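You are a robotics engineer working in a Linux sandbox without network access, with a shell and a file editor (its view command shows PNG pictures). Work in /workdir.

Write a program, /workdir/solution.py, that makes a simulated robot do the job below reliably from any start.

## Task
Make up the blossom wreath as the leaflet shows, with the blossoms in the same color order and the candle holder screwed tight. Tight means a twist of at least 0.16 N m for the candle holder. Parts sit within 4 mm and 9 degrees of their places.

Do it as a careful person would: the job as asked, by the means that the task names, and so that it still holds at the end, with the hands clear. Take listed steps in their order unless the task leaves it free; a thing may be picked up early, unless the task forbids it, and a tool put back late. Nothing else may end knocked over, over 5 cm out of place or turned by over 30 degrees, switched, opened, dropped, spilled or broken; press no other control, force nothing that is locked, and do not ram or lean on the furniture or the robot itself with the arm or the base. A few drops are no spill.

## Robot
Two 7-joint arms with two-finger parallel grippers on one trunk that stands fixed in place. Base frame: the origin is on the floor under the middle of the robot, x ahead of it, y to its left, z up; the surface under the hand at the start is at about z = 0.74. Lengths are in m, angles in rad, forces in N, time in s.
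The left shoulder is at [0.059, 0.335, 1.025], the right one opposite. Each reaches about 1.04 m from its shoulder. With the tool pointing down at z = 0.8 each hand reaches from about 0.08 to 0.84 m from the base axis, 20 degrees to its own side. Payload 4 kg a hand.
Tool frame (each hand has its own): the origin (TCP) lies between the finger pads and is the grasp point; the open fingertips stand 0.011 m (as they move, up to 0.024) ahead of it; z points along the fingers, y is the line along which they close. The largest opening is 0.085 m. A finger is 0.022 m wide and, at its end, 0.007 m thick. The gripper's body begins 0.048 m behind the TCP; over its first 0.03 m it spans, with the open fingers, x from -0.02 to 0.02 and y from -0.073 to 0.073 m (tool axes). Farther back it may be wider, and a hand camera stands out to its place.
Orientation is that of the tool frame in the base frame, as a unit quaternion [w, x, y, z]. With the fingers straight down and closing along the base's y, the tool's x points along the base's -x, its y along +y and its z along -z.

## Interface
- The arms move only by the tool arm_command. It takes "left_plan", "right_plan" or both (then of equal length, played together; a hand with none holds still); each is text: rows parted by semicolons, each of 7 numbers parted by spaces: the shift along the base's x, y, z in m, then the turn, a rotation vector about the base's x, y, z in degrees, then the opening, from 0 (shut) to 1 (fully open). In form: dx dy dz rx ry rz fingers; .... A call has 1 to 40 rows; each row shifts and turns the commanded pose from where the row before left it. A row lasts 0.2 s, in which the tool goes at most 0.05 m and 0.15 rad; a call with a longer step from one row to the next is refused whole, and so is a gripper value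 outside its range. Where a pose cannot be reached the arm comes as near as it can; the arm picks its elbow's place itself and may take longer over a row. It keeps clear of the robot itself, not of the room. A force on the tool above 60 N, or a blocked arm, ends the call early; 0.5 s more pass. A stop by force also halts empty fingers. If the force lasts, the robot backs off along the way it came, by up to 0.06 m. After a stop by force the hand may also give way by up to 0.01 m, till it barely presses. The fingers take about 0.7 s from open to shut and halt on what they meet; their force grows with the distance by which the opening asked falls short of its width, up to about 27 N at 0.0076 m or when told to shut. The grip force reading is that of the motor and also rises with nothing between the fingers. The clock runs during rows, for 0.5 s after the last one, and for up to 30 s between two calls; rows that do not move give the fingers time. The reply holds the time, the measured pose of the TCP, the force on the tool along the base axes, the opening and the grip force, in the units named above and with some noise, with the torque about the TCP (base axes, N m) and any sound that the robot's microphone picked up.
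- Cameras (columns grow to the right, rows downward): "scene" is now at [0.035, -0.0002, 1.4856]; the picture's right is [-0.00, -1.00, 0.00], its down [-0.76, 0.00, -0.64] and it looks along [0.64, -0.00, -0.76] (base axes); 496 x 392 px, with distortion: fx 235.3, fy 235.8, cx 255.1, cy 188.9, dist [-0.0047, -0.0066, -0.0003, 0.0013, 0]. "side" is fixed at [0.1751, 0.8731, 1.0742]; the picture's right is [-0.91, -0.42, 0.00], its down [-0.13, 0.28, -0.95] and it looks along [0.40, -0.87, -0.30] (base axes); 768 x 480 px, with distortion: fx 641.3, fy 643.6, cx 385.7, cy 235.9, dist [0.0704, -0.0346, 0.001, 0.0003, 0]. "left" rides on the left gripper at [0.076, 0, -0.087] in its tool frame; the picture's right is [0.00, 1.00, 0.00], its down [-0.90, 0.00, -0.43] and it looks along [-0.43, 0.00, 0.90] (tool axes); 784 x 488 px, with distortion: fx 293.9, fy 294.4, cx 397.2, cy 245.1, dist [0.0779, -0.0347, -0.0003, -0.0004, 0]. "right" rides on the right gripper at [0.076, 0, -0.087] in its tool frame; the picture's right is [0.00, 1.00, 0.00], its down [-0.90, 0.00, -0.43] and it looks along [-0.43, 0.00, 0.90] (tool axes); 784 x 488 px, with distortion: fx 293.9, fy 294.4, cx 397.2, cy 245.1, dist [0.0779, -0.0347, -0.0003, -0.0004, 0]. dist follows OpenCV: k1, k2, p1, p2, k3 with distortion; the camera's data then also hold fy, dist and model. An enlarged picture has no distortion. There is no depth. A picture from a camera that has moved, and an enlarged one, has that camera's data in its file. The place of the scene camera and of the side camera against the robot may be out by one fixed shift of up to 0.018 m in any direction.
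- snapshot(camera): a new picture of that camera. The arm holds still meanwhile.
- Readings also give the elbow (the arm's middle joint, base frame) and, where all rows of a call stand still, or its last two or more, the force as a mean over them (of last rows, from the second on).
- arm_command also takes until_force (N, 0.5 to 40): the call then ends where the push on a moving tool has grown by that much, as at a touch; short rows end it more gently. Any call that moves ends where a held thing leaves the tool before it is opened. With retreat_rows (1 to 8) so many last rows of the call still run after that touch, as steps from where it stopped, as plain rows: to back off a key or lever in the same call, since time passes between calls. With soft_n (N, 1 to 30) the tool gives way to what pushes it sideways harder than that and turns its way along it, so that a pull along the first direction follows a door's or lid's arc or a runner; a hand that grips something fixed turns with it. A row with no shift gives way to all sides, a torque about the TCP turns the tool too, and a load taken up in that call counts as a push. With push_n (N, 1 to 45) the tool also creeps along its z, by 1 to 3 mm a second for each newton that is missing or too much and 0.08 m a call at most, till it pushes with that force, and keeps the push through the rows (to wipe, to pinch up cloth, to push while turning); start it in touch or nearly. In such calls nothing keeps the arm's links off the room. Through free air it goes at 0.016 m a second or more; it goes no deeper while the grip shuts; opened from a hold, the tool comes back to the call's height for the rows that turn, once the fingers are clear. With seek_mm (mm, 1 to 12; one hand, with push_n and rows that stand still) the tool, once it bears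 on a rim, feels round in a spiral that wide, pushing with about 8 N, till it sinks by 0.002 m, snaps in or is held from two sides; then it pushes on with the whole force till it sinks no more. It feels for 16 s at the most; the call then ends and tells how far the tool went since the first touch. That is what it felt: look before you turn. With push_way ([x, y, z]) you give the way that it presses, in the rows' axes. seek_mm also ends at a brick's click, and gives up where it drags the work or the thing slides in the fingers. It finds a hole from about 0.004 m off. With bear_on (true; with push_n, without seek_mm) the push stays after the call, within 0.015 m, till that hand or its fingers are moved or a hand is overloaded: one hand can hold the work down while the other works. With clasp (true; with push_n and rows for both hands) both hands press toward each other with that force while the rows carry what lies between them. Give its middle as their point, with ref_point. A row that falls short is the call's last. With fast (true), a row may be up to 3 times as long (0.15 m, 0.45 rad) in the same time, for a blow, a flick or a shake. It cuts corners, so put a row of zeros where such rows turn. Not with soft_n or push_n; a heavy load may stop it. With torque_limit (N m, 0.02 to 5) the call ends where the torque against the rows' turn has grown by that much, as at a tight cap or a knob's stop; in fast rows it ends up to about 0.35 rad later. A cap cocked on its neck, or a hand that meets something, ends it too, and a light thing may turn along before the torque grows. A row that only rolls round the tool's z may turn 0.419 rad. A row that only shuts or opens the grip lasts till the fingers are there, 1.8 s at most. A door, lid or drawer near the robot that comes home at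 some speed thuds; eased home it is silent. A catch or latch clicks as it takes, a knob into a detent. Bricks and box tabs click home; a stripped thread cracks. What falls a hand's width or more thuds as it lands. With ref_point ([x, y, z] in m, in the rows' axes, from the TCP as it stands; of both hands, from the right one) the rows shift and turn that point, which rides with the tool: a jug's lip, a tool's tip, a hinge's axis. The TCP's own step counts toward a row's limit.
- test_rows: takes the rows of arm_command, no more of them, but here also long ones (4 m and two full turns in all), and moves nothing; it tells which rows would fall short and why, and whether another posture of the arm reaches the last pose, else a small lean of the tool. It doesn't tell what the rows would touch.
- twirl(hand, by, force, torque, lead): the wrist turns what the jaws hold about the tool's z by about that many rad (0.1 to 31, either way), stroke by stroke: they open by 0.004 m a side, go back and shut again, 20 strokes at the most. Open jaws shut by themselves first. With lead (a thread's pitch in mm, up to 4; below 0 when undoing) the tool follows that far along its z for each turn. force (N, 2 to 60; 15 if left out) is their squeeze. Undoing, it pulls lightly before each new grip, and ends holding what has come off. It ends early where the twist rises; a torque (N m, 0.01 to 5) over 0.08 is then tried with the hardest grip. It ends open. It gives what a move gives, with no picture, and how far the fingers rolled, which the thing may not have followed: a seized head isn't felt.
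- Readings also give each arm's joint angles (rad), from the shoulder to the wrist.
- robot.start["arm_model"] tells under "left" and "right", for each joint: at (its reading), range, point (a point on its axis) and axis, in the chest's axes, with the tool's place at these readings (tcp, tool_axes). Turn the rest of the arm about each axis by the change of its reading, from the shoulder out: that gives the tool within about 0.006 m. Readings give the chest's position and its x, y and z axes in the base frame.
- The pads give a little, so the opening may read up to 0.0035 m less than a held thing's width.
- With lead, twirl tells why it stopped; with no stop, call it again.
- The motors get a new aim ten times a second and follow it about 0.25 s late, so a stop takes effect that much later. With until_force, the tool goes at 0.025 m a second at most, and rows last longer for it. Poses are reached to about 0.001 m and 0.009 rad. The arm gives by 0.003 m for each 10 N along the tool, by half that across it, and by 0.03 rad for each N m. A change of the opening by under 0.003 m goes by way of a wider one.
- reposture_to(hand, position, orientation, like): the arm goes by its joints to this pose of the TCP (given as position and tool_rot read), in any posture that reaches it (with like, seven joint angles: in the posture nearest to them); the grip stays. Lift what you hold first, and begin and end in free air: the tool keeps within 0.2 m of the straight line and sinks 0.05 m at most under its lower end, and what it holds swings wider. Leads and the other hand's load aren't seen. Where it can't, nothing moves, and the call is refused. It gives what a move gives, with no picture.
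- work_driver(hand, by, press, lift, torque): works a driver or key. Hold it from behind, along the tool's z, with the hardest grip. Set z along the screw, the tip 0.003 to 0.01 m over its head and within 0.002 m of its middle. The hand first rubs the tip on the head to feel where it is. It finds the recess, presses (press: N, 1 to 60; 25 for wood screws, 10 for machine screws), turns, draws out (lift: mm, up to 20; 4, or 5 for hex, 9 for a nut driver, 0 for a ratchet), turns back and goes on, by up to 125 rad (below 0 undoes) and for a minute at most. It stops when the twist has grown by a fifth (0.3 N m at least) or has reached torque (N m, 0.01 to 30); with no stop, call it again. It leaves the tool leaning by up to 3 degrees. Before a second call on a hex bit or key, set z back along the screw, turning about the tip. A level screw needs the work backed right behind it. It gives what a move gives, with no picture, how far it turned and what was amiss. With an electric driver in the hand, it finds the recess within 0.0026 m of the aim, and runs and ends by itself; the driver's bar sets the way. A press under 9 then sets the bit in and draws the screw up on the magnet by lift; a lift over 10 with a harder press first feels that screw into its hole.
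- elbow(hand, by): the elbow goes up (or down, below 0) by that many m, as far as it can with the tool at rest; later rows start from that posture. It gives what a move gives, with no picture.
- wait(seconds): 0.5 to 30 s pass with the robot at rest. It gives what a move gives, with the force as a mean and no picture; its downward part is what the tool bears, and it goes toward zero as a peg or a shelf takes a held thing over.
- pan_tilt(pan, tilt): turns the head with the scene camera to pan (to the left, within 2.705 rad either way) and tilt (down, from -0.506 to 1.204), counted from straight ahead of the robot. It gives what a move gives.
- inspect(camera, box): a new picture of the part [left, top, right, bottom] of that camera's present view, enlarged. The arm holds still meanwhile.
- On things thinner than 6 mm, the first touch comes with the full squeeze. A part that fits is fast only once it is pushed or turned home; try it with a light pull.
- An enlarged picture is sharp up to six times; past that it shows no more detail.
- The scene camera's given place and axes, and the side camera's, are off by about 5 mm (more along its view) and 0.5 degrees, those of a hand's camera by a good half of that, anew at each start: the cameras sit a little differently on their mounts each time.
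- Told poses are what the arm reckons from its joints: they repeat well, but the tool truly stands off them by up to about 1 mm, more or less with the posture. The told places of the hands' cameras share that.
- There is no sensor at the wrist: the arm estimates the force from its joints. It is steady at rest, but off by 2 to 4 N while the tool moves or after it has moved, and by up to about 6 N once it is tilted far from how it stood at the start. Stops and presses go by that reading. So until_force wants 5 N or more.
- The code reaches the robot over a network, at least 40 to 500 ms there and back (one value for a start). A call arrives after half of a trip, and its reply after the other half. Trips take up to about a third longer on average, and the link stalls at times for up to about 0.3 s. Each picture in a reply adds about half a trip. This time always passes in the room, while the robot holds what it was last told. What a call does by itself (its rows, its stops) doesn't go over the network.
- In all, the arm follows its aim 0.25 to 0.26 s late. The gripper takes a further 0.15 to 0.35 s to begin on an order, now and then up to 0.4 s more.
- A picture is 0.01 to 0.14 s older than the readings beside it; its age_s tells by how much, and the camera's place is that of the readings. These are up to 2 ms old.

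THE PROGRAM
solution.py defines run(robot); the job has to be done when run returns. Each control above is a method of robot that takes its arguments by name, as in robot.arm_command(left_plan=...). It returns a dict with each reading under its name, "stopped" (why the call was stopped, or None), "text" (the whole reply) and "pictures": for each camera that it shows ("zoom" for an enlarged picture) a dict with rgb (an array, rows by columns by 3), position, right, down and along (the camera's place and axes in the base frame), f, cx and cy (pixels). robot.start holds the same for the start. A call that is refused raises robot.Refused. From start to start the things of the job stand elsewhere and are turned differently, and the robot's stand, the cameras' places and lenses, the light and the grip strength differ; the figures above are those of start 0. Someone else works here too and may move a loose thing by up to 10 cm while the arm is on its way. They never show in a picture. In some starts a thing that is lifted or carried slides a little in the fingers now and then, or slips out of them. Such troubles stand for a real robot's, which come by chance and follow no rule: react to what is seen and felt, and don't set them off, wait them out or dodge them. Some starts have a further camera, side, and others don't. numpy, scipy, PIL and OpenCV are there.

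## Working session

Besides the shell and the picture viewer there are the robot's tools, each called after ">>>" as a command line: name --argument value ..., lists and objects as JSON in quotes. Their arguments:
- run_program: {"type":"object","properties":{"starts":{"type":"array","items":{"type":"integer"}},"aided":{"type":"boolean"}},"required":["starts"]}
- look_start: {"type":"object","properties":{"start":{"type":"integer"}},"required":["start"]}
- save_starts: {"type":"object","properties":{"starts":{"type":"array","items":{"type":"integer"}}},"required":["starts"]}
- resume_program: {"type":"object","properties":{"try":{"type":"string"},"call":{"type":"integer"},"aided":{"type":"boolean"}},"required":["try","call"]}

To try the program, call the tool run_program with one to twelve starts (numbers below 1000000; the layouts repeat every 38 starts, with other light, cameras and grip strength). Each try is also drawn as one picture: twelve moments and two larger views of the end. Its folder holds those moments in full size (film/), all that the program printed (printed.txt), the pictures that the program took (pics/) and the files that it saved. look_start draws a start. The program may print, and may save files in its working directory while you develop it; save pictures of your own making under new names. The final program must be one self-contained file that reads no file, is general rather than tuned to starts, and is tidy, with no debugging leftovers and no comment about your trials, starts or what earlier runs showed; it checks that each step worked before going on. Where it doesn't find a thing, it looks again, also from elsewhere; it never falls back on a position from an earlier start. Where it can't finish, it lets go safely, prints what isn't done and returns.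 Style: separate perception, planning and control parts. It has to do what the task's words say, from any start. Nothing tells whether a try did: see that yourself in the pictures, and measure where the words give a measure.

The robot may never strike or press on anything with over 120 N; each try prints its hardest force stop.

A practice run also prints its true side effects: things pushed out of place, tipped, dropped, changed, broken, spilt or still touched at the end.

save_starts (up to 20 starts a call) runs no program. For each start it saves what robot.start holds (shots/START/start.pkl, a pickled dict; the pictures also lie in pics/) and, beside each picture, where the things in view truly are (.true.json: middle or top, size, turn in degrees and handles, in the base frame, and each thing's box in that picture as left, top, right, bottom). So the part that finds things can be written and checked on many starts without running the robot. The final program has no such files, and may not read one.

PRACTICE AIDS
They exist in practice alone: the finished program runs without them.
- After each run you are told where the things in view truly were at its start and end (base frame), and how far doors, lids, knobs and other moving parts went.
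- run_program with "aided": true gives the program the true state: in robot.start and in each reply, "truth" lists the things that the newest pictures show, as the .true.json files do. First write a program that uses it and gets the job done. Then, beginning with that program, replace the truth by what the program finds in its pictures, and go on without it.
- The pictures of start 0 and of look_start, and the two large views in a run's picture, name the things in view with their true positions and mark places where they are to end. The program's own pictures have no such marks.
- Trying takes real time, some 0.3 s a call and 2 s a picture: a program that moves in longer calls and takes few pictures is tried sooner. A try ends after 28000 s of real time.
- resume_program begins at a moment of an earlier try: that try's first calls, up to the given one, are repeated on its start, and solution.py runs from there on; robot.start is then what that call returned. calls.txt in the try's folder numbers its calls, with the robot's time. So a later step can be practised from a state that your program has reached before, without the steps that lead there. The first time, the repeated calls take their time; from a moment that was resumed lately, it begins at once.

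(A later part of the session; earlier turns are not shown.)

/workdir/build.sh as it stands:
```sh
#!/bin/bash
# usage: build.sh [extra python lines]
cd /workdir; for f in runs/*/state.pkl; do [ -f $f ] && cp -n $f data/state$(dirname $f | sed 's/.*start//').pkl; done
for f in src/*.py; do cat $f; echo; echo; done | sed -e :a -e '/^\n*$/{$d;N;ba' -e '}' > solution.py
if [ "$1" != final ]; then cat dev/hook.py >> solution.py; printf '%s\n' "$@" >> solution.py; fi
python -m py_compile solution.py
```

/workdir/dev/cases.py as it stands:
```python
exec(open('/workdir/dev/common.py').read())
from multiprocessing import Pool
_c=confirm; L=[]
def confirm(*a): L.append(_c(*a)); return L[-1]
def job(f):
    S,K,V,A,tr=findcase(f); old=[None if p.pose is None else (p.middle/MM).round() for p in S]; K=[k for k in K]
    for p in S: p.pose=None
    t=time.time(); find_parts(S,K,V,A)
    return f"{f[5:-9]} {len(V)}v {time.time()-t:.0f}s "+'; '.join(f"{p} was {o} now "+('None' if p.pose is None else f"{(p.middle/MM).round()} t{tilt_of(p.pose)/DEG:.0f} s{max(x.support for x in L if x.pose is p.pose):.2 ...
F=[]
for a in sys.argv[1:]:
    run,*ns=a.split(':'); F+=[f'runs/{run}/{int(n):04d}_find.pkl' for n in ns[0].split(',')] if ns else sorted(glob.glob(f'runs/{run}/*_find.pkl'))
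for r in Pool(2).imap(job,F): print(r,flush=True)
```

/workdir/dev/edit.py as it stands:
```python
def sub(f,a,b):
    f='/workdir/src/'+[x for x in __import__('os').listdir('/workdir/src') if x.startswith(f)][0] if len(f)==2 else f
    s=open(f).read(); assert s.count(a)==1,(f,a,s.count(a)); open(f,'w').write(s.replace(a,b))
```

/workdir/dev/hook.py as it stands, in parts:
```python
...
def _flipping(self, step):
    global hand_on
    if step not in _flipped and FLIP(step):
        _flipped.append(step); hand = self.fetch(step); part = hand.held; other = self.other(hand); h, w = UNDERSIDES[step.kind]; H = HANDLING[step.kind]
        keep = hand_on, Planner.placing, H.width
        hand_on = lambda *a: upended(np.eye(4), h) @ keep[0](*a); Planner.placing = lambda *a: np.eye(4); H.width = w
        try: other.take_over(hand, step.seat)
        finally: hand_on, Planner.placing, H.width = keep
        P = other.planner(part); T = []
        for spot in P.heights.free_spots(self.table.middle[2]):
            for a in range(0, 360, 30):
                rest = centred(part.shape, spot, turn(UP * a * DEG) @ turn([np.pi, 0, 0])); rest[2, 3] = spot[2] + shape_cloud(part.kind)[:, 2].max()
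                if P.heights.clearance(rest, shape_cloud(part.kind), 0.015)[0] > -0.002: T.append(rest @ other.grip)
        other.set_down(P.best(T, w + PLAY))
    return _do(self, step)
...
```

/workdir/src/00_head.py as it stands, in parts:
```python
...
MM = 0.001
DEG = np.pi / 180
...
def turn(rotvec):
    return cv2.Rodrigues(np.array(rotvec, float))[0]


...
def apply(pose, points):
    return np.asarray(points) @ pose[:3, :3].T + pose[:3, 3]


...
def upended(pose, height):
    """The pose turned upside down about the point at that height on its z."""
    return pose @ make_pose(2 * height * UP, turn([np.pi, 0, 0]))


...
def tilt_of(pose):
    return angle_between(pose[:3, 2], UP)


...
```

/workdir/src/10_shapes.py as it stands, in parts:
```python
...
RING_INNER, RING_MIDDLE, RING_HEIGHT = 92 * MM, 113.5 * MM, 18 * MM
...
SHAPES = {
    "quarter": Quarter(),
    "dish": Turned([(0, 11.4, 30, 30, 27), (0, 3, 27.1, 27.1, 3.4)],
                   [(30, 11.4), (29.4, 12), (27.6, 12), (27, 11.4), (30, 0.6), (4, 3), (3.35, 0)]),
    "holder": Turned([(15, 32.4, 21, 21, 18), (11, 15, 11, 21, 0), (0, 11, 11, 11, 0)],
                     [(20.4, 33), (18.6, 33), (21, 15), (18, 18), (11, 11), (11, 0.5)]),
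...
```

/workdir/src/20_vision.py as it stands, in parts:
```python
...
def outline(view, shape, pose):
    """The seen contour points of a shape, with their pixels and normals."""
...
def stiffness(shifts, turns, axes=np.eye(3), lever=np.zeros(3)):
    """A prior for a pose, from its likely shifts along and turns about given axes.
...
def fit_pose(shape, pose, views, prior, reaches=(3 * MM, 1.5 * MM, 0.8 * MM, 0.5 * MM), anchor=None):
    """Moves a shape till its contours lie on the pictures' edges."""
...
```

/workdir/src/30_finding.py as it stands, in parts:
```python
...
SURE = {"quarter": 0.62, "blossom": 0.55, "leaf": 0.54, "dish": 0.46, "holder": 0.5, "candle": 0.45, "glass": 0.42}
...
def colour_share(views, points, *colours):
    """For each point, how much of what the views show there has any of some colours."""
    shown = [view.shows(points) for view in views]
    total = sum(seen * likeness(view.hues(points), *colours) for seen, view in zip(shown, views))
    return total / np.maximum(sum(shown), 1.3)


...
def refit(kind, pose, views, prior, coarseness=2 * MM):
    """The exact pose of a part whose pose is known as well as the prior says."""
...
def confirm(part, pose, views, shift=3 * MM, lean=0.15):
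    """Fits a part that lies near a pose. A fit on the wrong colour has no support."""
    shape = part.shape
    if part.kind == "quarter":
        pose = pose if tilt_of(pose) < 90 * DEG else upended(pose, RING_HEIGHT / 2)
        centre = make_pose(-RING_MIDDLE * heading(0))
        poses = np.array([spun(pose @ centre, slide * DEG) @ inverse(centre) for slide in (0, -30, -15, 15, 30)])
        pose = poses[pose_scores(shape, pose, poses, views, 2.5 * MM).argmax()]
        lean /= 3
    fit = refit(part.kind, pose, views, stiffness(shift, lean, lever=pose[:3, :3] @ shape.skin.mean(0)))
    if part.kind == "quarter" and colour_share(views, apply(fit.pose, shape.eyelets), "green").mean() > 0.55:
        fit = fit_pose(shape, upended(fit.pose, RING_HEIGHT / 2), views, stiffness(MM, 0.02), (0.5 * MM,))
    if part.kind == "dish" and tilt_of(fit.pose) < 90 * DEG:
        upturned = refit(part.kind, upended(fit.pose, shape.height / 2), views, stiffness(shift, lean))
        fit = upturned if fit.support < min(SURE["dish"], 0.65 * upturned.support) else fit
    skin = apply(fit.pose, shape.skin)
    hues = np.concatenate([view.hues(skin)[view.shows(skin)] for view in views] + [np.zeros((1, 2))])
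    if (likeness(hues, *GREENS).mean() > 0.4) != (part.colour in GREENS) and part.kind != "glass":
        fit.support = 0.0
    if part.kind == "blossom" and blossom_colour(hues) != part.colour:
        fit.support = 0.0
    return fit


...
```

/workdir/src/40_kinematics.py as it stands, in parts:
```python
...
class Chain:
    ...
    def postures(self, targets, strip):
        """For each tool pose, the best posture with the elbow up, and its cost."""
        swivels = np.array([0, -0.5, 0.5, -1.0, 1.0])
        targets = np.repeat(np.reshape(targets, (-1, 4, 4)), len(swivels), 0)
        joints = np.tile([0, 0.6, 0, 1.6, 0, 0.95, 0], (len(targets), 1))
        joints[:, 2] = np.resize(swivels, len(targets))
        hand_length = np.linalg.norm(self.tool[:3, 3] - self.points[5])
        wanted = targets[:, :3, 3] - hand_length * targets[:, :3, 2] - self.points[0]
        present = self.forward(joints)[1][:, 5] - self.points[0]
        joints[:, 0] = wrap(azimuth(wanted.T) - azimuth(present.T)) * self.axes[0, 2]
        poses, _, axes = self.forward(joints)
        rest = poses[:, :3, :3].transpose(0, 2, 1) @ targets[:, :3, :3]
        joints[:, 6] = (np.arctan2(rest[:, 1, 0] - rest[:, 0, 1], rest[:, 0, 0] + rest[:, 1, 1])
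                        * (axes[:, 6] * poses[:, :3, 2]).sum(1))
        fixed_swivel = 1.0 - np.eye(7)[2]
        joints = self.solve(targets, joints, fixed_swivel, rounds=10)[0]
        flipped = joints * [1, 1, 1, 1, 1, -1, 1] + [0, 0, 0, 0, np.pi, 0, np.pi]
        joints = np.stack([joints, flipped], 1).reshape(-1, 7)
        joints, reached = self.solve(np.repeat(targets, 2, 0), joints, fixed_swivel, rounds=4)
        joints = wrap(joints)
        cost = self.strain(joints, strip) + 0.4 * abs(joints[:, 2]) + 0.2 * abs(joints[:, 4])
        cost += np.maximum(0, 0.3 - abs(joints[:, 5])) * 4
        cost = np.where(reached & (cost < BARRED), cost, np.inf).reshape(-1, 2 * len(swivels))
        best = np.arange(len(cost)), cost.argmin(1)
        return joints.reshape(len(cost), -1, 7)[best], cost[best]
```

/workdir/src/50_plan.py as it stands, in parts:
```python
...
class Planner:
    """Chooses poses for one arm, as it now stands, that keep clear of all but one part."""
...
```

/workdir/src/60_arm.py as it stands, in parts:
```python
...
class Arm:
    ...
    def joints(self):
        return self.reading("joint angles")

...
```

>>> run_program --starts '[2]' --aided true

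```text
start 2: the program ran to its end; ended at 677 s after 277 calls; force stops 0; side effects: none; picture: runs/027_start2/film.png
truly, at the start (base frame, m): wreath base middle [0.515, -0.05, 0.764], turned -90.0 degrees; ring quarter middle [0.352, 0.319, 0.757], turned -18.0 degrees; ring quarter middle [0.464, 0.275, 0.757], turned 0.0 degrees; ring quarter middle [0.54, 0.275, 0.757], turned 0.0 degrees; ring quarter middle [0.616, 0.275, 0.757], turned 0.0 degrees; blossom pick middle [0.332, -0.188, 0.762], turned -113.0 degrees; leaf pick middle [0.332, -0.319, 0.759], turned 104.0 degrees; blossom pick middle [0.46, -0.425, 0.772], turned -32.0 degrees; blossom pick middle [0.649, -0.356, 0.77], turned 91.0 degrees; leaf pick middle [0.393, -0.514, 0.759], turned -176.0 degrees; blossom pick middle [0.324, -0.087, 0.762], turned 166.0 degrees; blossom pick middle [0.54, -0.34, 0.772], turned 84.0 degrees; leaf pick middle [0.651, -0.44, 0.767], turned -70.0 degrees; blossom pick middle [0.38, -0.425, 0.772], turned 142.0 degrees; blossom pick middle [0.54, -0.425, 0.772], turned 171.0 degrees; leaf pick middle [0.558, -0.516, 0.759], turned -94.0 degrees
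truly, at the end (base frame, m): wreath base middle [0.515, -0.049, 0.764], turned -90.0 degrees; ring quarter middle [0.445, 0.021, 0.771], turned 135.0 degrees; ring quarter middle [0.587, 0.022, 0.771], turned 45.0 degrees; ring quarter middle [0.587, -0.12, 0.771], turned -45.0 degrees; ring quarter middle [0.445, -0.12, 0.771], turned -135.0 degrees; blossom pick middle [0.332, -0.188, 0.762], turned -113.0 degrees; leaf pick middle [0.594, -0.128, 0.783], turned 170.0 degrees; blossom pick middle [0.406, -0.02, 0.786], turned 15.0 degrees; blossom pick middle [0.649, -0.356, 0.77], turned 91.0 degrees; leaf pick middle [0.593, 0.031, 0.783], turned -161.0 degrees; blossom pick middle [0.324, -0.087, 0.762], turned 166.0 degrees; blossom pick middle [0.54, -0.34, 0.772], turned 84.0 degrees; leaf pick middle [0.438, 0.029, 0.783], turned -41.0 degrees; blossom pick middle [0.625, -0.078, 0.786], turned 150.0 degrees; blossom pick middle [0.54, -0.425, 0.772], turned 171.0 degrees; leaf pick middle [0.438, -0.132, 0.783], turned -40.0 degrees
Trying to seat the green quarter: the green quarter can't be passed from hand to hand
Trying to seat the brass dish: the brass dish can't be passed from hand to hand
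Trying to seat the brass holder: the brass holder can't be passed from hand to hand
Trying to seat the dark green leaf: the dark green leaf can't be passed from hand to hand
Trying to seat the white blossom: the white blossom can't be passed from hand to hand
The wreath is made up.
```

```bash
cd /workdir && cat > dev/t2.py <<'E'
exec(open('dev/edit.py').read())
sub('dev/hook.py','global hand_on\n','global hand_on, centred\n')
sub('dev/hook.py','keep = hand_on, Planner.placing, H.width','keep = hand_on, Planner.placing, H.width, centred; centred = lambda s, m, R: keep[3](s, m, R @ turn([np.pi, 0, 0]))')
sub('dev/hook.py','finally: hand_on, Planner.placing, H.width = keep','finally: hand_on, Planner.placing, H.width, centred = keep')
E
python dev/t2.py; ./build.sh "KEEP=lambda s:(_F.extend([s[3],s[4],s[5],s[9],s[11]]),s[:12])[1]" "_F=[]" "FLIP=lambda s:s in _F" "SKIP=True"
```

```text
(no output)
```

>>> run_program --starts '[2]' --aided true

```text
start 2: the program ran to its end; ended at 969 s after 420 calls; force stops 0; side effects: none; picture: runs/028_start2/film.png
truly, at the start (base frame, m): wreath base middle [0.515, -0.05, 0.764], turned -90.0 degrees; ring quarter middle [0.352, 0.319, 0.757], turned -18.0 degrees; ring quarter middle [0.464, 0.275, 0.757], turned 0.0 degrees; ring quarter middle [0.54, 0.275, 0.757], turned 0.0 degrees; ring quarter middle [0.616, 0.275, 0.757], turned 0.0 degrees; blossom pick middle [0.332, -0.188, 0.762], turned -113.0 degrees; leaf pick middle [0.332, -0.319, 0.759], turned 104.0 degrees; blossom pick middle [0.46, -0.425, 0.772], turned -32.0 degrees; blossom pick middle [0.649, -0.356, 0.77], turned 91.0 degrees; leaf pick middle [0.393, -0.514, 0.759], turned -176.0 degrees; blossom pick middle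 [0.324, -0.087, 0.762], turned 166.0 degrees; blossom pick middle [0.54, -0.34, 0.772], turned 84.0 degrees; leaf pick middle [0.651, -0.44, 0.767], turned -70.0 degrees; blossom pick middle [0.38, -0.425, 0.772], turned 142.0 degrees; blossom pick middle [0.54, -0.425, 0.772], turned 171.0 degrees; leaf pick middle [0.558, -0.516, 0.759], turned -94.0 degrees
truly, at the end (base frame, m): wreath base middle [0.515, -0.049, 0.764], turned -90.0 degrees; ring quarter middle [0.445, 0.02, 0.771], turned 135.0 degrees; ring quarter middle [0.587, 0.022, 0.771], turned 45.0 degrees; ring quarter middle [0.587, -0.12, 0.771], turned -45.0 degrees; ring quarter middle [0.446, -0.12, 0.771], turned -135.0 degrees; blossom pick middle [0.332, -0.188, 0.762], turned -113.0 degrees; leaf pick middle [0.595, -0.132, 0.783], turned -131.0 degrees; blossom pick middle [0.407, -0.021, 0.786], turned 45.0 degrees; blossom pick middle [0.649, -0.356, 0.77], turned 91.0 degrees; leaf pick middle [0.592, 0.031, 0.783], turned -161.0 degrees; blossom pick middle [0.324, -0.087, 0.762], turned 166.0 degrees; blossom pick middle [0.54, -0.34, 0.772], turned 84.0 degrees; leaf pick middle [0.438, 0.028, 0.783], turned -40.0 degrees; blossom pick middle [0.46, 0.255, 0.77], turned 96.0 degrees; blossom pick middle [0.54, -0.425, 0.772], turned 171.0 degrees; leaf pick middle [0.439, -0.132, 0.783], turned -40.0 degrees
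Trying to seat the green quarter: reposture_to was refused: it found no way there; nothing moved
Trying to seat the brass dish: reposture_to was refused: it found no way there; nothing moved
Trying to seat the brass holder: reposture_to was refused: it found no way there; nothing moved
Trying to seat the dark green leaf: the fingers did not get round the dark green leaf
Trying to seat the dark green leaf: the fingers did not get round the dark green leaf
Trying to seat the dark green leaf: the fingers did not get round the dark green leaf
Trying to seat the white blossom: the fingers did not get round the white blossom
Trying to seat the white blossom: the fingers did not get round the white blossom
Trying to seat the white blossom: the fingers did not get round the white blossom
Trying to seat the white blossom: the fingers did not get round the white blossom
Trying to seat the white blossom: the fingers did not get round the white blossom
Trying to seat the white blossom: the fingers did not get round the white blossom
Trying to seat the white blossom: the fingers did not get round the white blossom
Trying to seat the white blossom: the fingers did not get round the white blossom
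Trying to seat the white blossom: the fingers did not get round the white blossom
SKIPPED all tries to seat the white blossom have failed
Not done: white blossom
```

```bash
cd /workdir && grep -n ">>>\|reposture" runs/028_start2/log.txt | cut -c1-170 | head -50; grep -B8 -A3 -m1 ">>>" runs/028_start2/log.txt | cut -c1-220
```

```text
87:>>> Trying to seat the green quarter: reposture_to was refused: it found no way there; nothing moved
108:>>> Trying to seat the brass dish: reposture_to was refused: it found no way there; nothing moved
127:>>> Trying to seat the brass holder: reposture_to was refused: it found no way there; nothing moved
218:#167 t443.8 r reposture_to  p[ 421.2  -78.8 1017.8] F[ 0.7 -1.8  0. ] o13.6 g38 
222:#170 t450.5 l reposture_to  p[ 418.3  103.8 1018.2] F[-2.3  2.5  1. ] o54.8 g0 
249:>>> Trying to seat the dark green leaf: the fingers did not get round the dark green leaf
262:>>> Trying to seat the dark green leaf: the fingers did not get round the dark green leaf
275:>>> Trying to seat the dark green leaf: the fingers did not get round the dark green leaf
292:#242 t607.0 l reposture_to  p[ 421.5  -14.7 1018.1] F[-1.6  2.   0.5] o6.1 g37 
296:#245 t620.6 r reposture_to  p[ 420.  -197.1 1017.4] F[ 0.3 -3.4  1.3] o26.7 g0 
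346:#286 t713.6 r reposture_to  p[ 420.2  -76.9 1017.5] F[-1.5 -4.1  0.8] o12.5 g39 
350:#289 t721.8 l reposture_to  p[ 420.6  114.5 1017. ] F[-0.9  2.5  0.4] o18.8 g0 
377:>>> Trying to seat the white blossom: the fingers did not get round the white blossom
390:>>> Trying to seat the white blossom: the fingers did not get round the white blossom
403:>>> Trying to seat the white blossom: the fingers did not get round the white blossom
416:>>> Trying to seat the white blossom: the fingers did not get round the white blossom
429:>>> Trying to seat the white blossom: the fingers did not get round the white blossom
442:>>> Trying to seat the white blossom: the fingers did not get round the white blossom
455:>>> Trying to seat the white blossom: the fingers did not get round the white blossom
468:>>> Trying to seat the white blossom: the fingers did not get round the white blossom
481:>>> Trying to seat the white blossom: the fingers did not get round the white blossom
482:>>> SKIPPED all tries to seat the white blossom have failed
484:>>> Not done: white blossom
#47 t98.8 l 18  p[365.9 316.  848.1] F[-0.3  0.8 -0.8] o56.8 g0 
   sight_lying #48 green quarter sup 0.89 d[-0.1 -0.2 -0.   0.3 -0.1 -0. ] tilt 0.3 at [364.7 314.9 747.7]  0.1s
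      true [352. 319.] foot 748 tilt 0 yaw -18.0
#49 t101.0 l 5  p[365.6 315.1 803.6] F[-0.6  0.8  0.3] o56.8 g0 
#50 t103.4 l 8 {'until_force': 9} p[365.3 315.3 772.5] F[0.6 0.5 0.8] o56.8 g0 
#51 t104.9 l 2  p[365.1 315.4 772.7] F[0.3 0.8 1.3] o42.3 g36 
#52 t106.3 l 3  p[365.4 315.7 795.4] F[-0.2  0.7 -0.6] o42.3 g36 
#53 t112.4 l 24  p[ 401.3  151.5 1047.1] F[ 0.3  0.8 -0.5] o42.3 g37 
>>> Trying to seat the green quarter: reposture_to was refused: it found no way there; nothing moved
#55 t114.2 l 4  p[ 401.3  151.5 1047.2] F[ 0.   0.6 -0.4] o42.3 g37 
#56 t117.8 l 11  p[495.1  29.3 842.1] F[-0.3  1.   0.3] o42.3 g37 
   sight_held #57 green quarter sup 0.78 d[ 0.2  0.5  1.   0.3 -0.1 -0.2] tilt 0.2 at [495.3  29.8 817.2]  0.1s
```

View /workdir/runs/028_start2/film.png

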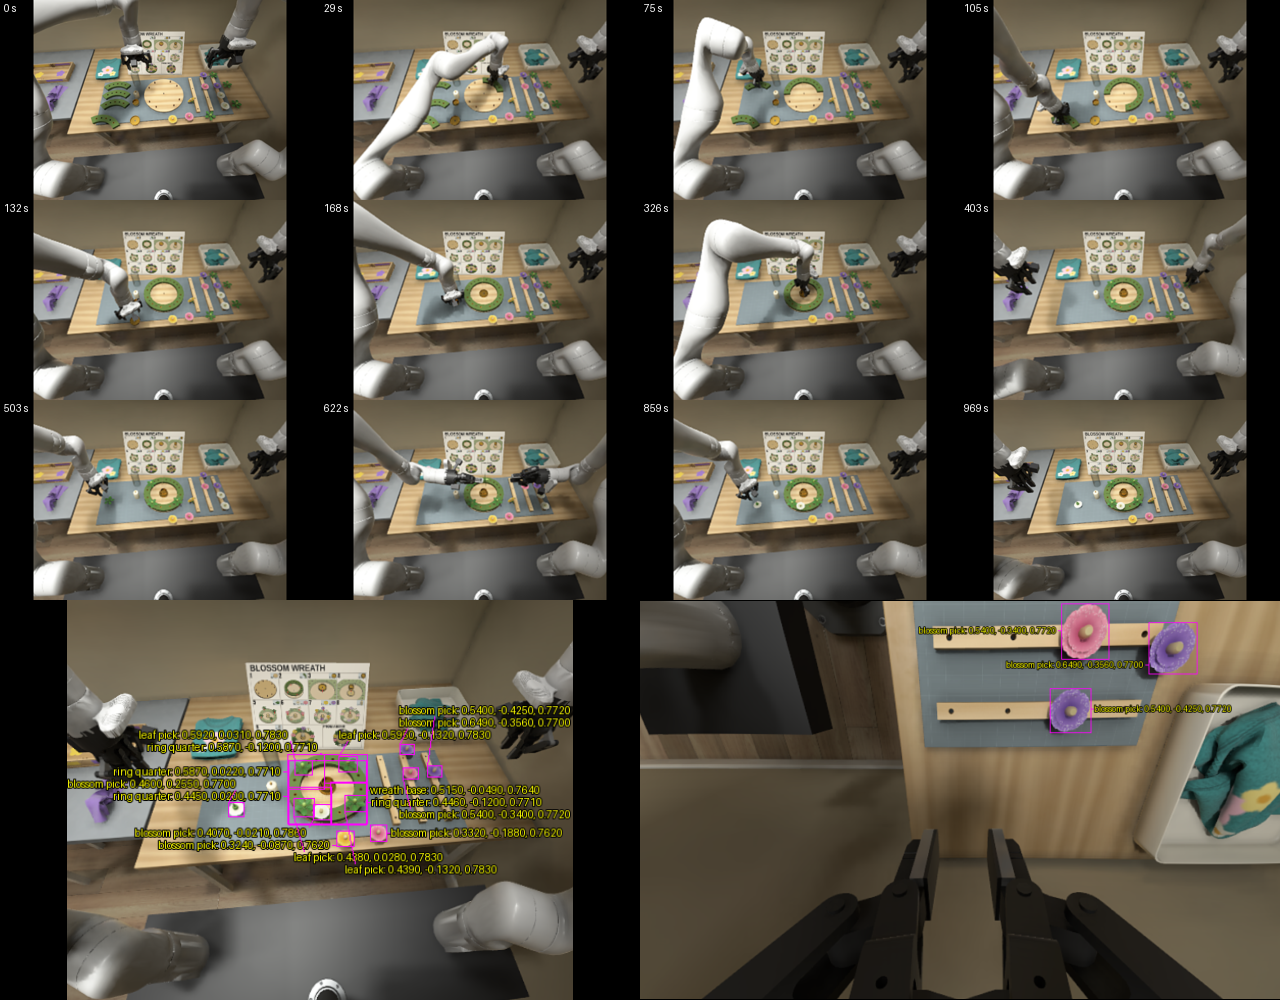

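```bash
cd /workdir && sed -n '218,249p;284,312p;366,377p' runs/028_start2/log.txt | cut -c1-170
```

```text
#167 t443.8 r reposture_to  p[ 421.2  -78.8 1017.8] F[ 0.7 -1.8  0. ] o13.6 g38 
#168 t444.9 r 2  p[ 421.1  -78.7 1018. ] F[ 1.1 -1.8  0.1] o13.6 g38 
   sight_held #169 dark green leaf sup 0.74 d[-0.8  0.4 -0.4  0.1 -0.3  0. ] tilt 90.2 at [ 419.   -28.1 1017.2]  0.3s
      true [416. -47.] foot 974 tilt 90 yaw -180.0
#170 t450.5 l reposture_to  p[ 418.3  103.8 1018.2] F[-2.3  2.5  1. ] o54.8 g0 
#171 t451.7 l 2  p[ 418.1  103.7 1018.3] F[-2.2  2.5  0.9] o54.8 g0 
#172 t453.3 l 3  p[ 418.2   59.1 1017.2] F[-1.4  2.3 -0.3] o18.8 g0 
   sight_lying #173 dark green leaf sup 0.77 d[-0.5  0.2  0.5  0.2  0.3  0.1] tilt 90.4 at [ 418.5  -27.9 1017.7]  0.2s
      true [416. -47.] foot 974 tilt 90 yaw -180.0
#174 t455.6 l 5  p[ 418.2   13.7 1018. ] F[-2.9  2.6 -1.1] o18.8 g0 
#175 t458.0 l 8 {'until_force': 9} p[ 418.8  -16.  1018. ] F[-2.1  3.1  0.3] o18.8 g0 
#176 t459.5 l 2  p[ 418.9  -15.9 1018. ] F[-1.9  2.8  0.2] o6.1 g37 
#177 t461.1 r 2  p[ 421.1  -78.4 1018.1] F[-1.9 -0.8  0.5] o26.7 g0 
#178 t463.2 r 7  p[ 433.5 -152.3 1023.4] F[ 1.4 -0.8  0.3] o26.7 g0 
#179 t467.0 r 13  p[ 401.  -470.3 1049. ] F[ 1.2 -1.   1.7] o26.7 g0 
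#180 t471.9 l 17  p[493.8 317.2 833. ] F[-0.4 -0.2  1.4] o6.1 g37 
#181 t475.8 l 15 {'until_force': 6} p[493.9 317.2 797.9] F[-0.8  0.8  1.1] o6.1 g37 stopped in row 15 (left hand)
#182 t477.4 l 2  p[494.1 317.2 798. ] F[-0.1  0.8  0.4] o18.8 g0 
#183 t479.7 l 8  p[493.5 317.4 873.4] F[-0.3  0.9  0.1] o18.8 g0 
#184 t481.7 l 5  p[536.3 326.  958. ] F[-0.4  1.1  1.4] o18.8 g0 
#186 t484.5 l 6  p[448.7 326.7 957.3] F[-0.9  0.2  0.8] o18.8 g0 
#188 t487.1 l 6  p[492.9 390.4 933.6] F[-0.7  1.4  0.1] o18.8 g0 
   find #189 3 views 1s [('dark green leaf', (1, [494.0, 318.0, 764.0], np.float64(0.62)))]
#190 t491.4 l 8  p[497.1 317.4 866.7] F[-0.4  0.7  0.7] o26.7 g0 
   sight_lying #191 dark green leaf sup 0.43 d[ 0.2  0.  -0.4  0.2 -0.9 -0.1] tilt 0.3 at [493.9 317.7 742.7]  0.7s
      true [492. 320.] foot 748 tilt 180 yaw 131.0
#192 t494.2 l 5  p[493.2 318.3 821.4] F[0.  0.7 1.3] o26.7 g0 
#193 t496.5 l 8 {'until_force': 9} p[494.1 318.7 791.3] F[-1.   0.6  0.5] o26.7 g0 
#194 t498.6 l 2  p[494.7 318.7 794.7] F[-0.7  0.3  8.4] o6.1 g37 
#195 t500.8 l 2  p[494.4 318.8 794.8] F[-0.2  0.7  0.8] o26.7 g0 
#196 t503.2 l 8  p[493.7 319.  865.7] F[0.  1.1 0.4] o26.7 g0 
>>> Trying to seat the dark green leaf: the fingers did not get round the dark green leaf
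#235 t588.0 l 7  p[475.9 287.6 860.5] F[-0.8  1.8  0.1] o18.8 g0 
   sight_lying #236 dark green leaf sup 0.74 d[ 0.   0.1 -0.5 -0.1  0.2  0. ] tilt 145.9 at [439.2 274.9 781.2]  0.3s
      true [427. 272.] foot 728 tilt 146 yaw 135.0
#237 t590.4 l 5  p[457.9 281.9 820.2] F[-0.7 -0.2  0.7] o18.8 g0 
#238 t592.7 l 8 {'until_force': 9} p[445.  277.7 792.8] F[-0.6  1.4  0.1] o18.8 g0 
#239 t594.3 l 2  p[445.2 277.7 793.1] F[-0.8  1.3  0.5] o6.1 g37 
#240 t595.7 l 3  p[444.6 277.5 814.8] F[-0.6  0.6 -0.1] o6.1 g37 
#241 t602.0 l 12  p[ 400.2  151.3 1048.2] F[-0.5  0.2 -0.4] o6.1 g37 
#242 t607.0 l reposture_to  p[ 421.5  -14.7 1018.1] F[-1.6  2.   0.5] o6.1 g37 
#243 t608.2 l 2  p[ 421.4  -14.8 1018.3] F[-1.3  2.5  0.9] o6.1 g38 
   sight_held #244 dark green leaf sup 0.79 d[ 0.2  0.2  0.2  0.3  0.2 -0.1] tilt 90.2 at [ 420.6  -28.2 1018. ]  0.3s
      true [419. -47.] foot 974 tilt 90 yaw 180.0
#245 t620.6 r reposture_to  p[ 420.  -197.1 1017.4] F[ 0.3 -3.4  1.3] o26.7 g0 
#246 t621.8 r 2  p[ 420.  -197.1 1017.6] F[ 0.3 -3.4  1.6] o26.7 g0 
#247 t623.5 r 4  p[ 420.3 -151.2 1017.8] F[ 0.  -3.4 -0.1] o26.7 g0 
   sight_lying #248 dark green leaf sup 0.79 d[ 0.3  0.3 -0.8 -0.2 -0.1 -0.1] tilt 90.0 at [ 420.9  -27.9 1017.2]  0.3s
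      true [419. -47.] foot 974 tilt 90 yaw 180.0
#249 t626.0 r 5  p[ 420.7 -106.2 1017.4] F[ 0.6  0.  -2.3] o26.7 g0 
#250 t628.3 r 8 {'until_force': 9} p[ 420.6  -76.5 1017.6] F[-1.3 -1.7  0.7] o26.7 g0 
#251 t629.9 r 2  p[ 420.6  -76.8 1017.7] F[-1.4 -0.9 -0.3] o13.6 g39 
#252 t631.5 l 2  p[ 421.4  -14.8 1018.2] F[-1.4  2.  -1.6] o18.8 g0 
#253 t633.9 l 8  p[ 432.8   58.9 1023.3] F[-1.   2.9 -1. ] o18.8 g0 
#254 t637.8 l 13  p[ 399.   369.8 1047.1] F[ 0.3  0.7 -0.5] o18.8 g0 
#255 t643.1 r 19  p[587.1 -70.1 866. ] F[-3.9 -1.2  1.9] o13.6 g39 
   sight_held #256 dark green leaf sup 0.75 d[-0.1 -0.1 -0.2 -0.2  0.  -0.1] tilt 0.3 at [587.3 -69.9 817.1]  0.2s
      true [584. -72.] foot 817 tilt 0 yaw -131.0
   sight_fixed #257  sup 0.61 d[-0.5 -0.8 -0.  -0.  -0.   0.1] tilt 0.0 at [516.4 -49.8 762.2]  0.2s
      true [515. -49.] foot 748 tilt 0 yaw -90.0
#258 t646.4 r 7  p[ 597.8 -130.5  849.5] F[-1.9 -0.4 -0.3] o13.6 g39 
#305 t758.6 l 6  p[412.4 273.4 955.7] F[ 1.1  0.7 -0.5] o18.8 g0 
#307 t761.2 l 6  p[456.3 337.7 933.1] F[-1.7  2.3  0.2] o18.8 g0 
   find #308 3 views 1s [('white blossom', (1, [457.0, 262.0, 760.0], np.float64(0.65)))]
#309 t765.8 l 9  p[458.1 262.6 862.8] F[-0.6  0.2  0.9] o26.1 g0 
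   sight_lying #310 white blossom sup 0.60 d[ 0.4 -0.7  0.1 -0.8 -0.3 -0. ] tilt 1.5 at [457.3 260.5 728.3]  0.2s
      true [457. 261.] foot 748 tilt 180 yaw 90.0
#311 t768.1 l 5  p[457.2 263.2 817.8] F[-0.3  1.   1.2] o26.1 g0 
#312 t770.5 l 8 {'until_force': 9} p[457.3 262.6 788.1] F[-1.1  0.8  1.7] o26.1 g0 
#313 t772.3 l 2  p[457.7 263.  789.3] F[-1.8  1.9  4.1] o16.8 g39 
#314 t773.9 l 2  p[457.7 262.8 788.4] F[-1.   1.4  0.3] o25.2 g0 
#315 t776.2 l 8  p[457.1 264.6 863.3] F[ 0.3  1.2 -1.1] o25.2 g0 
>>> Trying to seat the white blossom: the fingers did not get round the white blossom
```

```bash
cd /workdir && cat > dev/t2.py <<'E'
exec(open('dev/edit.py').read())
sub('40','''np.maximum(0, 0.3 - abs(joints[:, 5])) * 4''','''np.clip(0.3 - joints[:, 5], 0, 0.3) * 4''')
sub('30','''    if part.kind == "quarter" and colour_share(views, apply(fit.pose, shape.eyelets), "green").mean() > 0.55:
        fit = fit_pose(shape, upended(fit.pose, RING_HEIGHT / 2), views, stiffness(MM, 0.02), (0.5 * MM,))
    if part.kind == "dish" and tilt_of(fit.pose) < 90 * DEG:
        upturned = refit(part.kind, upended(fit.pose, shape.height / 2), views, stiffness(shift, lean))
        fit = upturned if fit.support < min(SURE["dish"], 0.65 * upturned.support) else fit
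''','''    if fit.support > 0.45 * SURE[part.kind]:
        fit = right_way_up(part.kind, fit, views)
''')
sub('30','''def confirm(''','''def right_way_up(kind, fit, views):
    """Tells a part from its upturned twin, which has the same outline."""
    shape = SHAPES[kind]
    if kind in ("candle", "glass"):
        return fit
    height = {"quarter": RING_HEIGHT / 2}.get(kind, shape.skin[:, 2].mean())
    twin = refit(kind, upended(fit.pose, height), views, stiffness(2 * MM, 0.06))
    if kind == "quarter":
        return twin if colour_share(views, apply(fit.pose, shape.eyelets), "green").mean() > 0.5 else fit
    doubt = 1 if isinstance(shape, Pick) else 0.65
    return max(fit, twin, key=lambda each: each.support * (doubt if tilt_of(each.pose) > 115 * DEG else 1))


def confirm(''')
E
python dev/t2.py; python dev/cases.py 028_start2:189,308; ./build.sh "KEEP=lambda s:(_F.extend([s[3],s[4],s[5],s[11]]),s[:6]+s[10:12])[1]" "_F=[]" "FLIP=lambda s:s in _F" "SKIP=True"
```

```text
028_start2/0189 3v 1s dark green leaf was [494. 318. 764.] now [494. 318. 765.] t180 s0.81 
028_start2/0308 3v 1s white blossom was [457. 262. 760.] now [457. 261. 760.] t180 s0.78 
```

>>> run_program --starts '[8]' --aided true

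```text
start 8: the program ran to its end; ended at 733 s after 287 calls; force stops 0; side effects: none; picture: runs/029_start8/film.png
truly, at the start (base frame, m): wreath base middle [0.465, -0.1, 0.764], turned -90.0 degrees; ring quarter middle [0.338, 0.225, 0.757], turned 0.0 degrees; ring quarter middle [0.414, 0.225, 0.757], turned 0.0 degrees; ring quarter middle [0.49, 0.225, 0.757], turned 0.0 degrees; ring quarter middle [0.566, 0.225, 0.757], turned 0.0 degrees; blossom pick middle [0.289, -0.041, 0.758], turned -97.0 degrees; leaf pick middle [0.302, -0.376, 0.767], turned -170.0 degrees; blossom pick middle [0.365, -0.561, 0.762], turned -131.0 degrees; blossom pick middle [0.589, -0.559, 0.762], turned -37.0 degrees; leaf pick middle [0.413, -0.304, 0.769], turned 26.0 degrees; blossom pick middle [0.49, -0.305, 0.772], turned 55.0 degrees; blossom pick middle [0.49, -0.39, 0.772], turned 84.0 degrees; leaf pick middle [0.569, -0.302, 0.769], turned 113.0 degrees; blossom pick middle [0.33, -0.475, 0.772], turned 142.0 degrees; blossom pick middle [0.445, -0.543, 0.762], turned -83.0 degrees; leaf pick middle [0.596, -0.401, 0.768], turned -100.0 degrees
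truly, at the end (base frame, m): wreath base middle [0.464, -0.097, 0.764], turned -90.0 degrees; ring quarter middle [0.393, -0.168, 0.771], turned -135.0 degrees; ring quarter middle [0.534, -0.027, 0.771], turned 45.0 degrees; ring quarter middle [0.534, -0.167, 0.771], turned -45.0 degrees; ring quarter middle [0.366, -0.65, 0.749], turned -178.0 degrees; blossom pick middle [0.289, -0.041, 0.758], turned -96.0 degrees; leaf pick middle [0.287, -0.372, 0.76], turned -152.0 degrees; blossom pick middle [0.573, -0.126, 0.786], turned 15.0 degrees; blossom pick middle [0.589, -0.559, 0.762], turned -37.0 degrees; leaf pick middle [0.413, -0.303, 0.769], turned 26.0 degrees; blossom pick middle [0.49, -0.305, 0.772], turned 54.0 degrees; blossom pick middle [0.49, -0.389, 0.772], turned 84.0 degrees; leaf pick middle [0.569, -0.301, 0.769], turned 113.0 degrees; blossom pick middle [0.353, -0.068, 0.784], turned 180.0 degrees; blossom pick middle [0.445, -0.543, 0.762], turned -83.0 degrees; leaf pick middle [0.614, -0.402, 0.762], turned -95.0 degrees
Trying to seat the green quarter: the fingers did not get round the green quarter
Trying to seat the green quarter: the right hand can't get there
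Trying to seat the green quarter: reposture_to was refused: it found no way there; nothing moved
Trying to seat the green quarter: reposture_to was refused: it found no way there; nothing moved
Trying to seat the green quarter: reposture_to was refused: it found no way there; nothing moved
Trying to seat the green quarter: reposture_to was refused: it found no way there; nothing moved
Trying to seat the green quarter: reposture_to was refused: it found no way there; nothing moved
Trying to seat the green quarter: reposture_to was refused: it found no way there; nothing moved
Trying to seat the green quarter: reposture_to was refused: it found no way there; nothing moved
Trying to seat the green quarter: reposture_to was refused: it found no way there; nothing moved
SKIPPED all tries to seat the green quarter have failed
The right hand is not clear: the right hand can't get there
Trying to seat the brass dish: reposture_to was refused: it found no way there; nothing moved
Trying to seat the brass holder: reposture_to was refused: it found no way there; nothing moved
Trying to seat the white blossom: the white blossom is not where it should be
Trying to seat the white blossom: the white blossom can't be passed from hand to hand
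Not done: green quarter
```

```bash
cd /workdir && grep -n ">>>\|reposture_to  \|find" runs/029_start8/log.txt | cut -c1-150 | head -50; sed -n '84,135p' runs/029_start8/log.txt | cut -c1-190
```

```text
68:>>> Trying to seat the green quarter: the fingers did not get round the green quarter
72:   find #44 3 views 2s [('green quarter', (0, [415.0, 193.0, 765.0], np.float64(0.87)))]
100:#67 t143.8 l reposture_to  p[ 439.6  -91.7 1027.4] F[-2.7  0.2 -1.9] o42.5 g43 
104:#70 t156.9 r reposture_to  p[ 393.4 -248.7  988.4] F[ 3.4  0.4 -1.3] o85.1 g0 
115:>>> Trying to seat the green quarter: the right hand can't get there
118:>>> Trying to seat the green quarter: reposture_to was refused: it found no way there; nothing moved
121:>>> Trying to seat the green quarter: reposture_to was refused: it found no way there; nothing moved
124:>>> Trying to seat the green quarter: reposture_to was refused: it found no way there; nothing moved
127:>>> Trying to seat the green quarter: reposture_to was refused: it found no way there; nothing moved
130:>>> Trying to seat the green quarter: reposture_to was refused: it found no way there; nothing moved
133:>>> Trying to seat the green quarter: reposture_to was refused: it found no way there; nothing moved
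136:>>> Trying to seat the green quarter: reposture_to was refused: it found no way there; nothing moved
139:>>> Trying to seat the green quarter: reposture_to was refused: it found no way there; nothing moved
140:>>> SKIPPED all tries to seat the green quarter have failed
141:>>> The right hand is not clear: the right hand can't get there
152:#114 t241.0 l reposture_to  p[ 420.8  -83.6 1018.2] F[-1.9  1.3 -3.7] o60.3 g43 
155:>>> Trying to seat the brass dish: reposture_to was refused: it found no way there; nothing moved
176:#137 t286.1 l reposture_to  p[ 419.8  -85.4 1017.5] F[-3.1  0.9 -2.1] o40.3 g41 
179:>>> Trying to seat the brass holder: reposture_to was refused: it found no way there; nothing moved
222:#194 t496.6 r reposture_to  p[ 400.1 -299.5 1048.2] F[1.8 1.7 0.9] o57.0 g0 
229:#204 t525.7 l reposture_to  p[ 399.7   99.9 1047.8] F[-0.5  1.   0.4] o55.9 g0 
234:   find #211 18 views 4s [('green quarter', (0, [363.0, -649.0, 759.0], np.float64(0.75)))]
239:>>> Trying to seat the white blossom: the white blossom is not where it should be
243:   find #220 3 views 2s [('white blossom', (152, [323.0, -570.0, 752.0], np.float64(0.61)))]
274:>>> Trying to seat the white blossom: the white blossom can't be passed from hand to hand
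278:   find #251 3 views 21s [('white blossom', (151, [321.0, -569.0, 752.0], np.float64(0.63)))]
282:   find #257 3 views 17s [('white blossom', (151, [320.0, -570.0, 751.0], np.float64(0.51)))]
291:#265 t689.6 r reposture_to  p[ 421.5 -146.9 1020. ] F[ 2.6  0.3 -0.6] o5.6 g41 
295:#268 t696.5 l reposture_to  p[ 419.7   47.6 1017. ] F[-2.1  1.1 -1.4] o55.9 g0 
319:>>> Not done: green quarter
      true [ 465. -100.] foot 748 tilt 0 yaw -90.0
#54 t108.0 l 7  p[ 384.4 -180.5  824.3] F[-1.4  1.6 -1.3] o42.5 g43 
#55 t109.2 l 3  p[ 385.2 -179.7  807. ] F[-1.2  0.7 -0.4] o42.5 g43 
#56 t112.2 l 11 {'until_force': 9} p[ 385.  -179.8  786.9] F[-0.5  1.3  1.6] o42.5 g43 stopped in row 11 (left hand)
#57 t113.5 l 2  p[ 384.9 -179.7  786.8] F[-1.5  0.   0.4] o56.2 g0 
#58 t115.5 l 7  p[ 385.3 -179.7  862. ] F[-0.9  1.2 -0.1] o56.2 g0 
   sight_lying #59 green quarter sup 0.80 d[-0.2 -0.2  0.   0.   0.3 -0. ] tilt 0.3 at [ 384.5 -180.   761.5]  0.1s
      true [ 394. -171.] foot 762 tilt 0 yaw -135.0
#60 t120.4 l 18  p[577.9 205.7 847.8] F[-1.7  1.  -1.1] o56.2 g0 
   sight_lying #61 green quarter sup 0.82 d[-0.6  0.2  0.4 -0.4  0.2  0.3] tilt 0.3 at [579.  226.2 747.1]  0.1s
      true [566. 225.] foot 748 tilt 0 yaw 0.0
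#62 t122.4 l 5  p[577.4 206.8 803.1] F[-1.2  1.4  0.2] o56.2 g0 
#63 t124.7 l 8 {'until_force': 9} p[577.2 206.6 772.2] F[-0.9  0.   0.1] o56.2 g0 
#64 t126.0 l 2  p[577.3 206.4 772.5] F[-1.1  1.4  0.4] o44.0 g43 
#65 t127.2 l 3  p[577.5 206.6 793.9] F[-0.7  2.4 -0.7] o44.0 g43 
#66 t133.3 l 25  p[ 398.7   98.7 1047.1] F[-1.3  0.6 -1. ] o43.3 g43 
#67 t143.8 l reposture_to  p[ 439.6  -91.7 1027.4] F[-2.7  0.2 -1.9] o42.5 g43 
#68 t144.8 l 2  p[ 439.4  -91.8 1027.4] F[-2.  -0.4 -2.4] o42.5 g43 
   sight_held #69 green quarter sup 0.65 d[-5.4 -1.5 -5.4 -2.6  4.7  1.6] tilt 92.5 at [ 422.6 -119.2 1005.8]  1.1s
      true [ 413. -111.] foot 923 tilt 92 yaw -1.0
#70 t156.9 r reposture_to  p[ 393.4 -248.7  988.4] F[ 3.4  0.4 -1.3] o85.1 g0 
#71 t157.8 r 2  p[ 393.4 -248.7  988.5] F[ 3.5  0.4 -1.6] o85.1 g0 
#72 t159.2 r 3  p[ 392.4 -203.6  987.2] F[ 3.6 -1.5 -0.9] o56.2 g0 
   sight_lying #73 green quarter sup 0.71 d[ 0.1 -0.8  0.9  0.  -0.3  0.1] tilt 92.5 at [ 422.7 -119.9 1006.7]  0.2s
      true [ 413. -111.] foot 923 tilt 92 yaw -1.0
#74 t161.0 r 5  p[ 391.8 -159.5  985.3] F[ 2.5  0.6 -0.4] o56.2 g0 
#75 t163.3 r 8 {'until_force': 9} p[ 391.  -130.   984.1] F[ 2.8 -1.3 -0.5] o56.2 g0 
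#76 t164.9 r 2  p[ 391.  -130.3  983.4] F[ 2.2 -0.7 -0.4] o44.0 g42 
#77 t166.5 l 2  p[ 439.3  -91.9 1027.9] F[-3.2  0.4 -0.2] o56.2 g0 
#78 t168.5 l 7  p[ 440.   -16.9 1028. ] F[-0.7 -1.2 -0.8] o56.2 g0 
#79 t175.2 l 29  p[ 399.5  319.6 1048.2] F[ 0.3  0.4 -1.7] o56.2 g0 
>>> Trying to seat the green quarter: the right hand can't get there
#80 t180.5 r 4  p[ 391.2 -130.3  983.7] F[ 3.4  0.  -0.1] o44.0 g42 
#81 t188.6 r 35  p[ 401.1 -301.9 1047.3] F[ 1.3  2.3 -0.6] o44.0 g43 
>>> Trying to seat the green quarter: reposture_to was refused: it found no way there; nothing moved
#83 t190.1 r 4  p[ 401.1 -301.9 1047.2] F[ 1.3  2.1 -0.6] o44.0 g43 
#84 t191.8 r 3  p[ 399.8 -299.5 1047.6] F[ 2.   1.7 -0.6] o44.0 g42 
>>> Trying to seat the green quarter: reposture_to was refused: it found no way there; nothing moved
#86 t193.2 r 4  p[ 399.9 -299.4 1047.5] F[ 2.1  1.5 -0.6] o44.0 g43 
#87 t194.8 r 3  p[ 399.9 -299.4 1047.5] F[ 2.2  1.4 -0.7] o44.0 g43 
>>> Trying to seat the green quarter: reposture_to was refused: it found no way there; nothing moved
#89 t196.3 r 4  p[ 399.9 -299.4 1047.5] F[ 2.2  1.3 -0.7] o44.0 g43 
#90 t198.1 r 3  p[ 400.4 -300.5 1047.5] F[ 2.3  1.3 -0.2] o44.0 g43 
>>> Trying to seat the green quarter: reposture_to was refused: it found no way there; nothing moved
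#92 t199.6 r 4  p[ 400.4 -300.5 1047.4] F[ 2.3  1.4 -0.4] o44.0 g43 
#93 t201.4 r 3  p[ 400.4 -300.5 1047.4] F[ 2.2  1.5 -0.5] o44.0 g43 
>>> Trying to seat the green quarter: reposture_to was refused: it found no way there; nothing moved
#95 t202.8 r 4  p[ 400.4 -300.5 1047.4] F[ 2.3  1.4 -0.5] o44.0 g43 
#96 t204.6 r 3  p[ 400.  -300.  1047.9] F[ 1.8  1.2 -1.3] o44.0 g43 
>>> Trying to seat the green quarter: reposture_to was refused: it found no way there; nothing moved
#98 t206.0 r 4  p[ 399.9 -299.9 1047.7] F[ 2.   1.1 -1.2] o44.0 g42 
#99 t207.6 r 3  p[ 399.9 -299.9 1047.7] F[ 1.9  1.1 -1.2] o44.0 g43 
```

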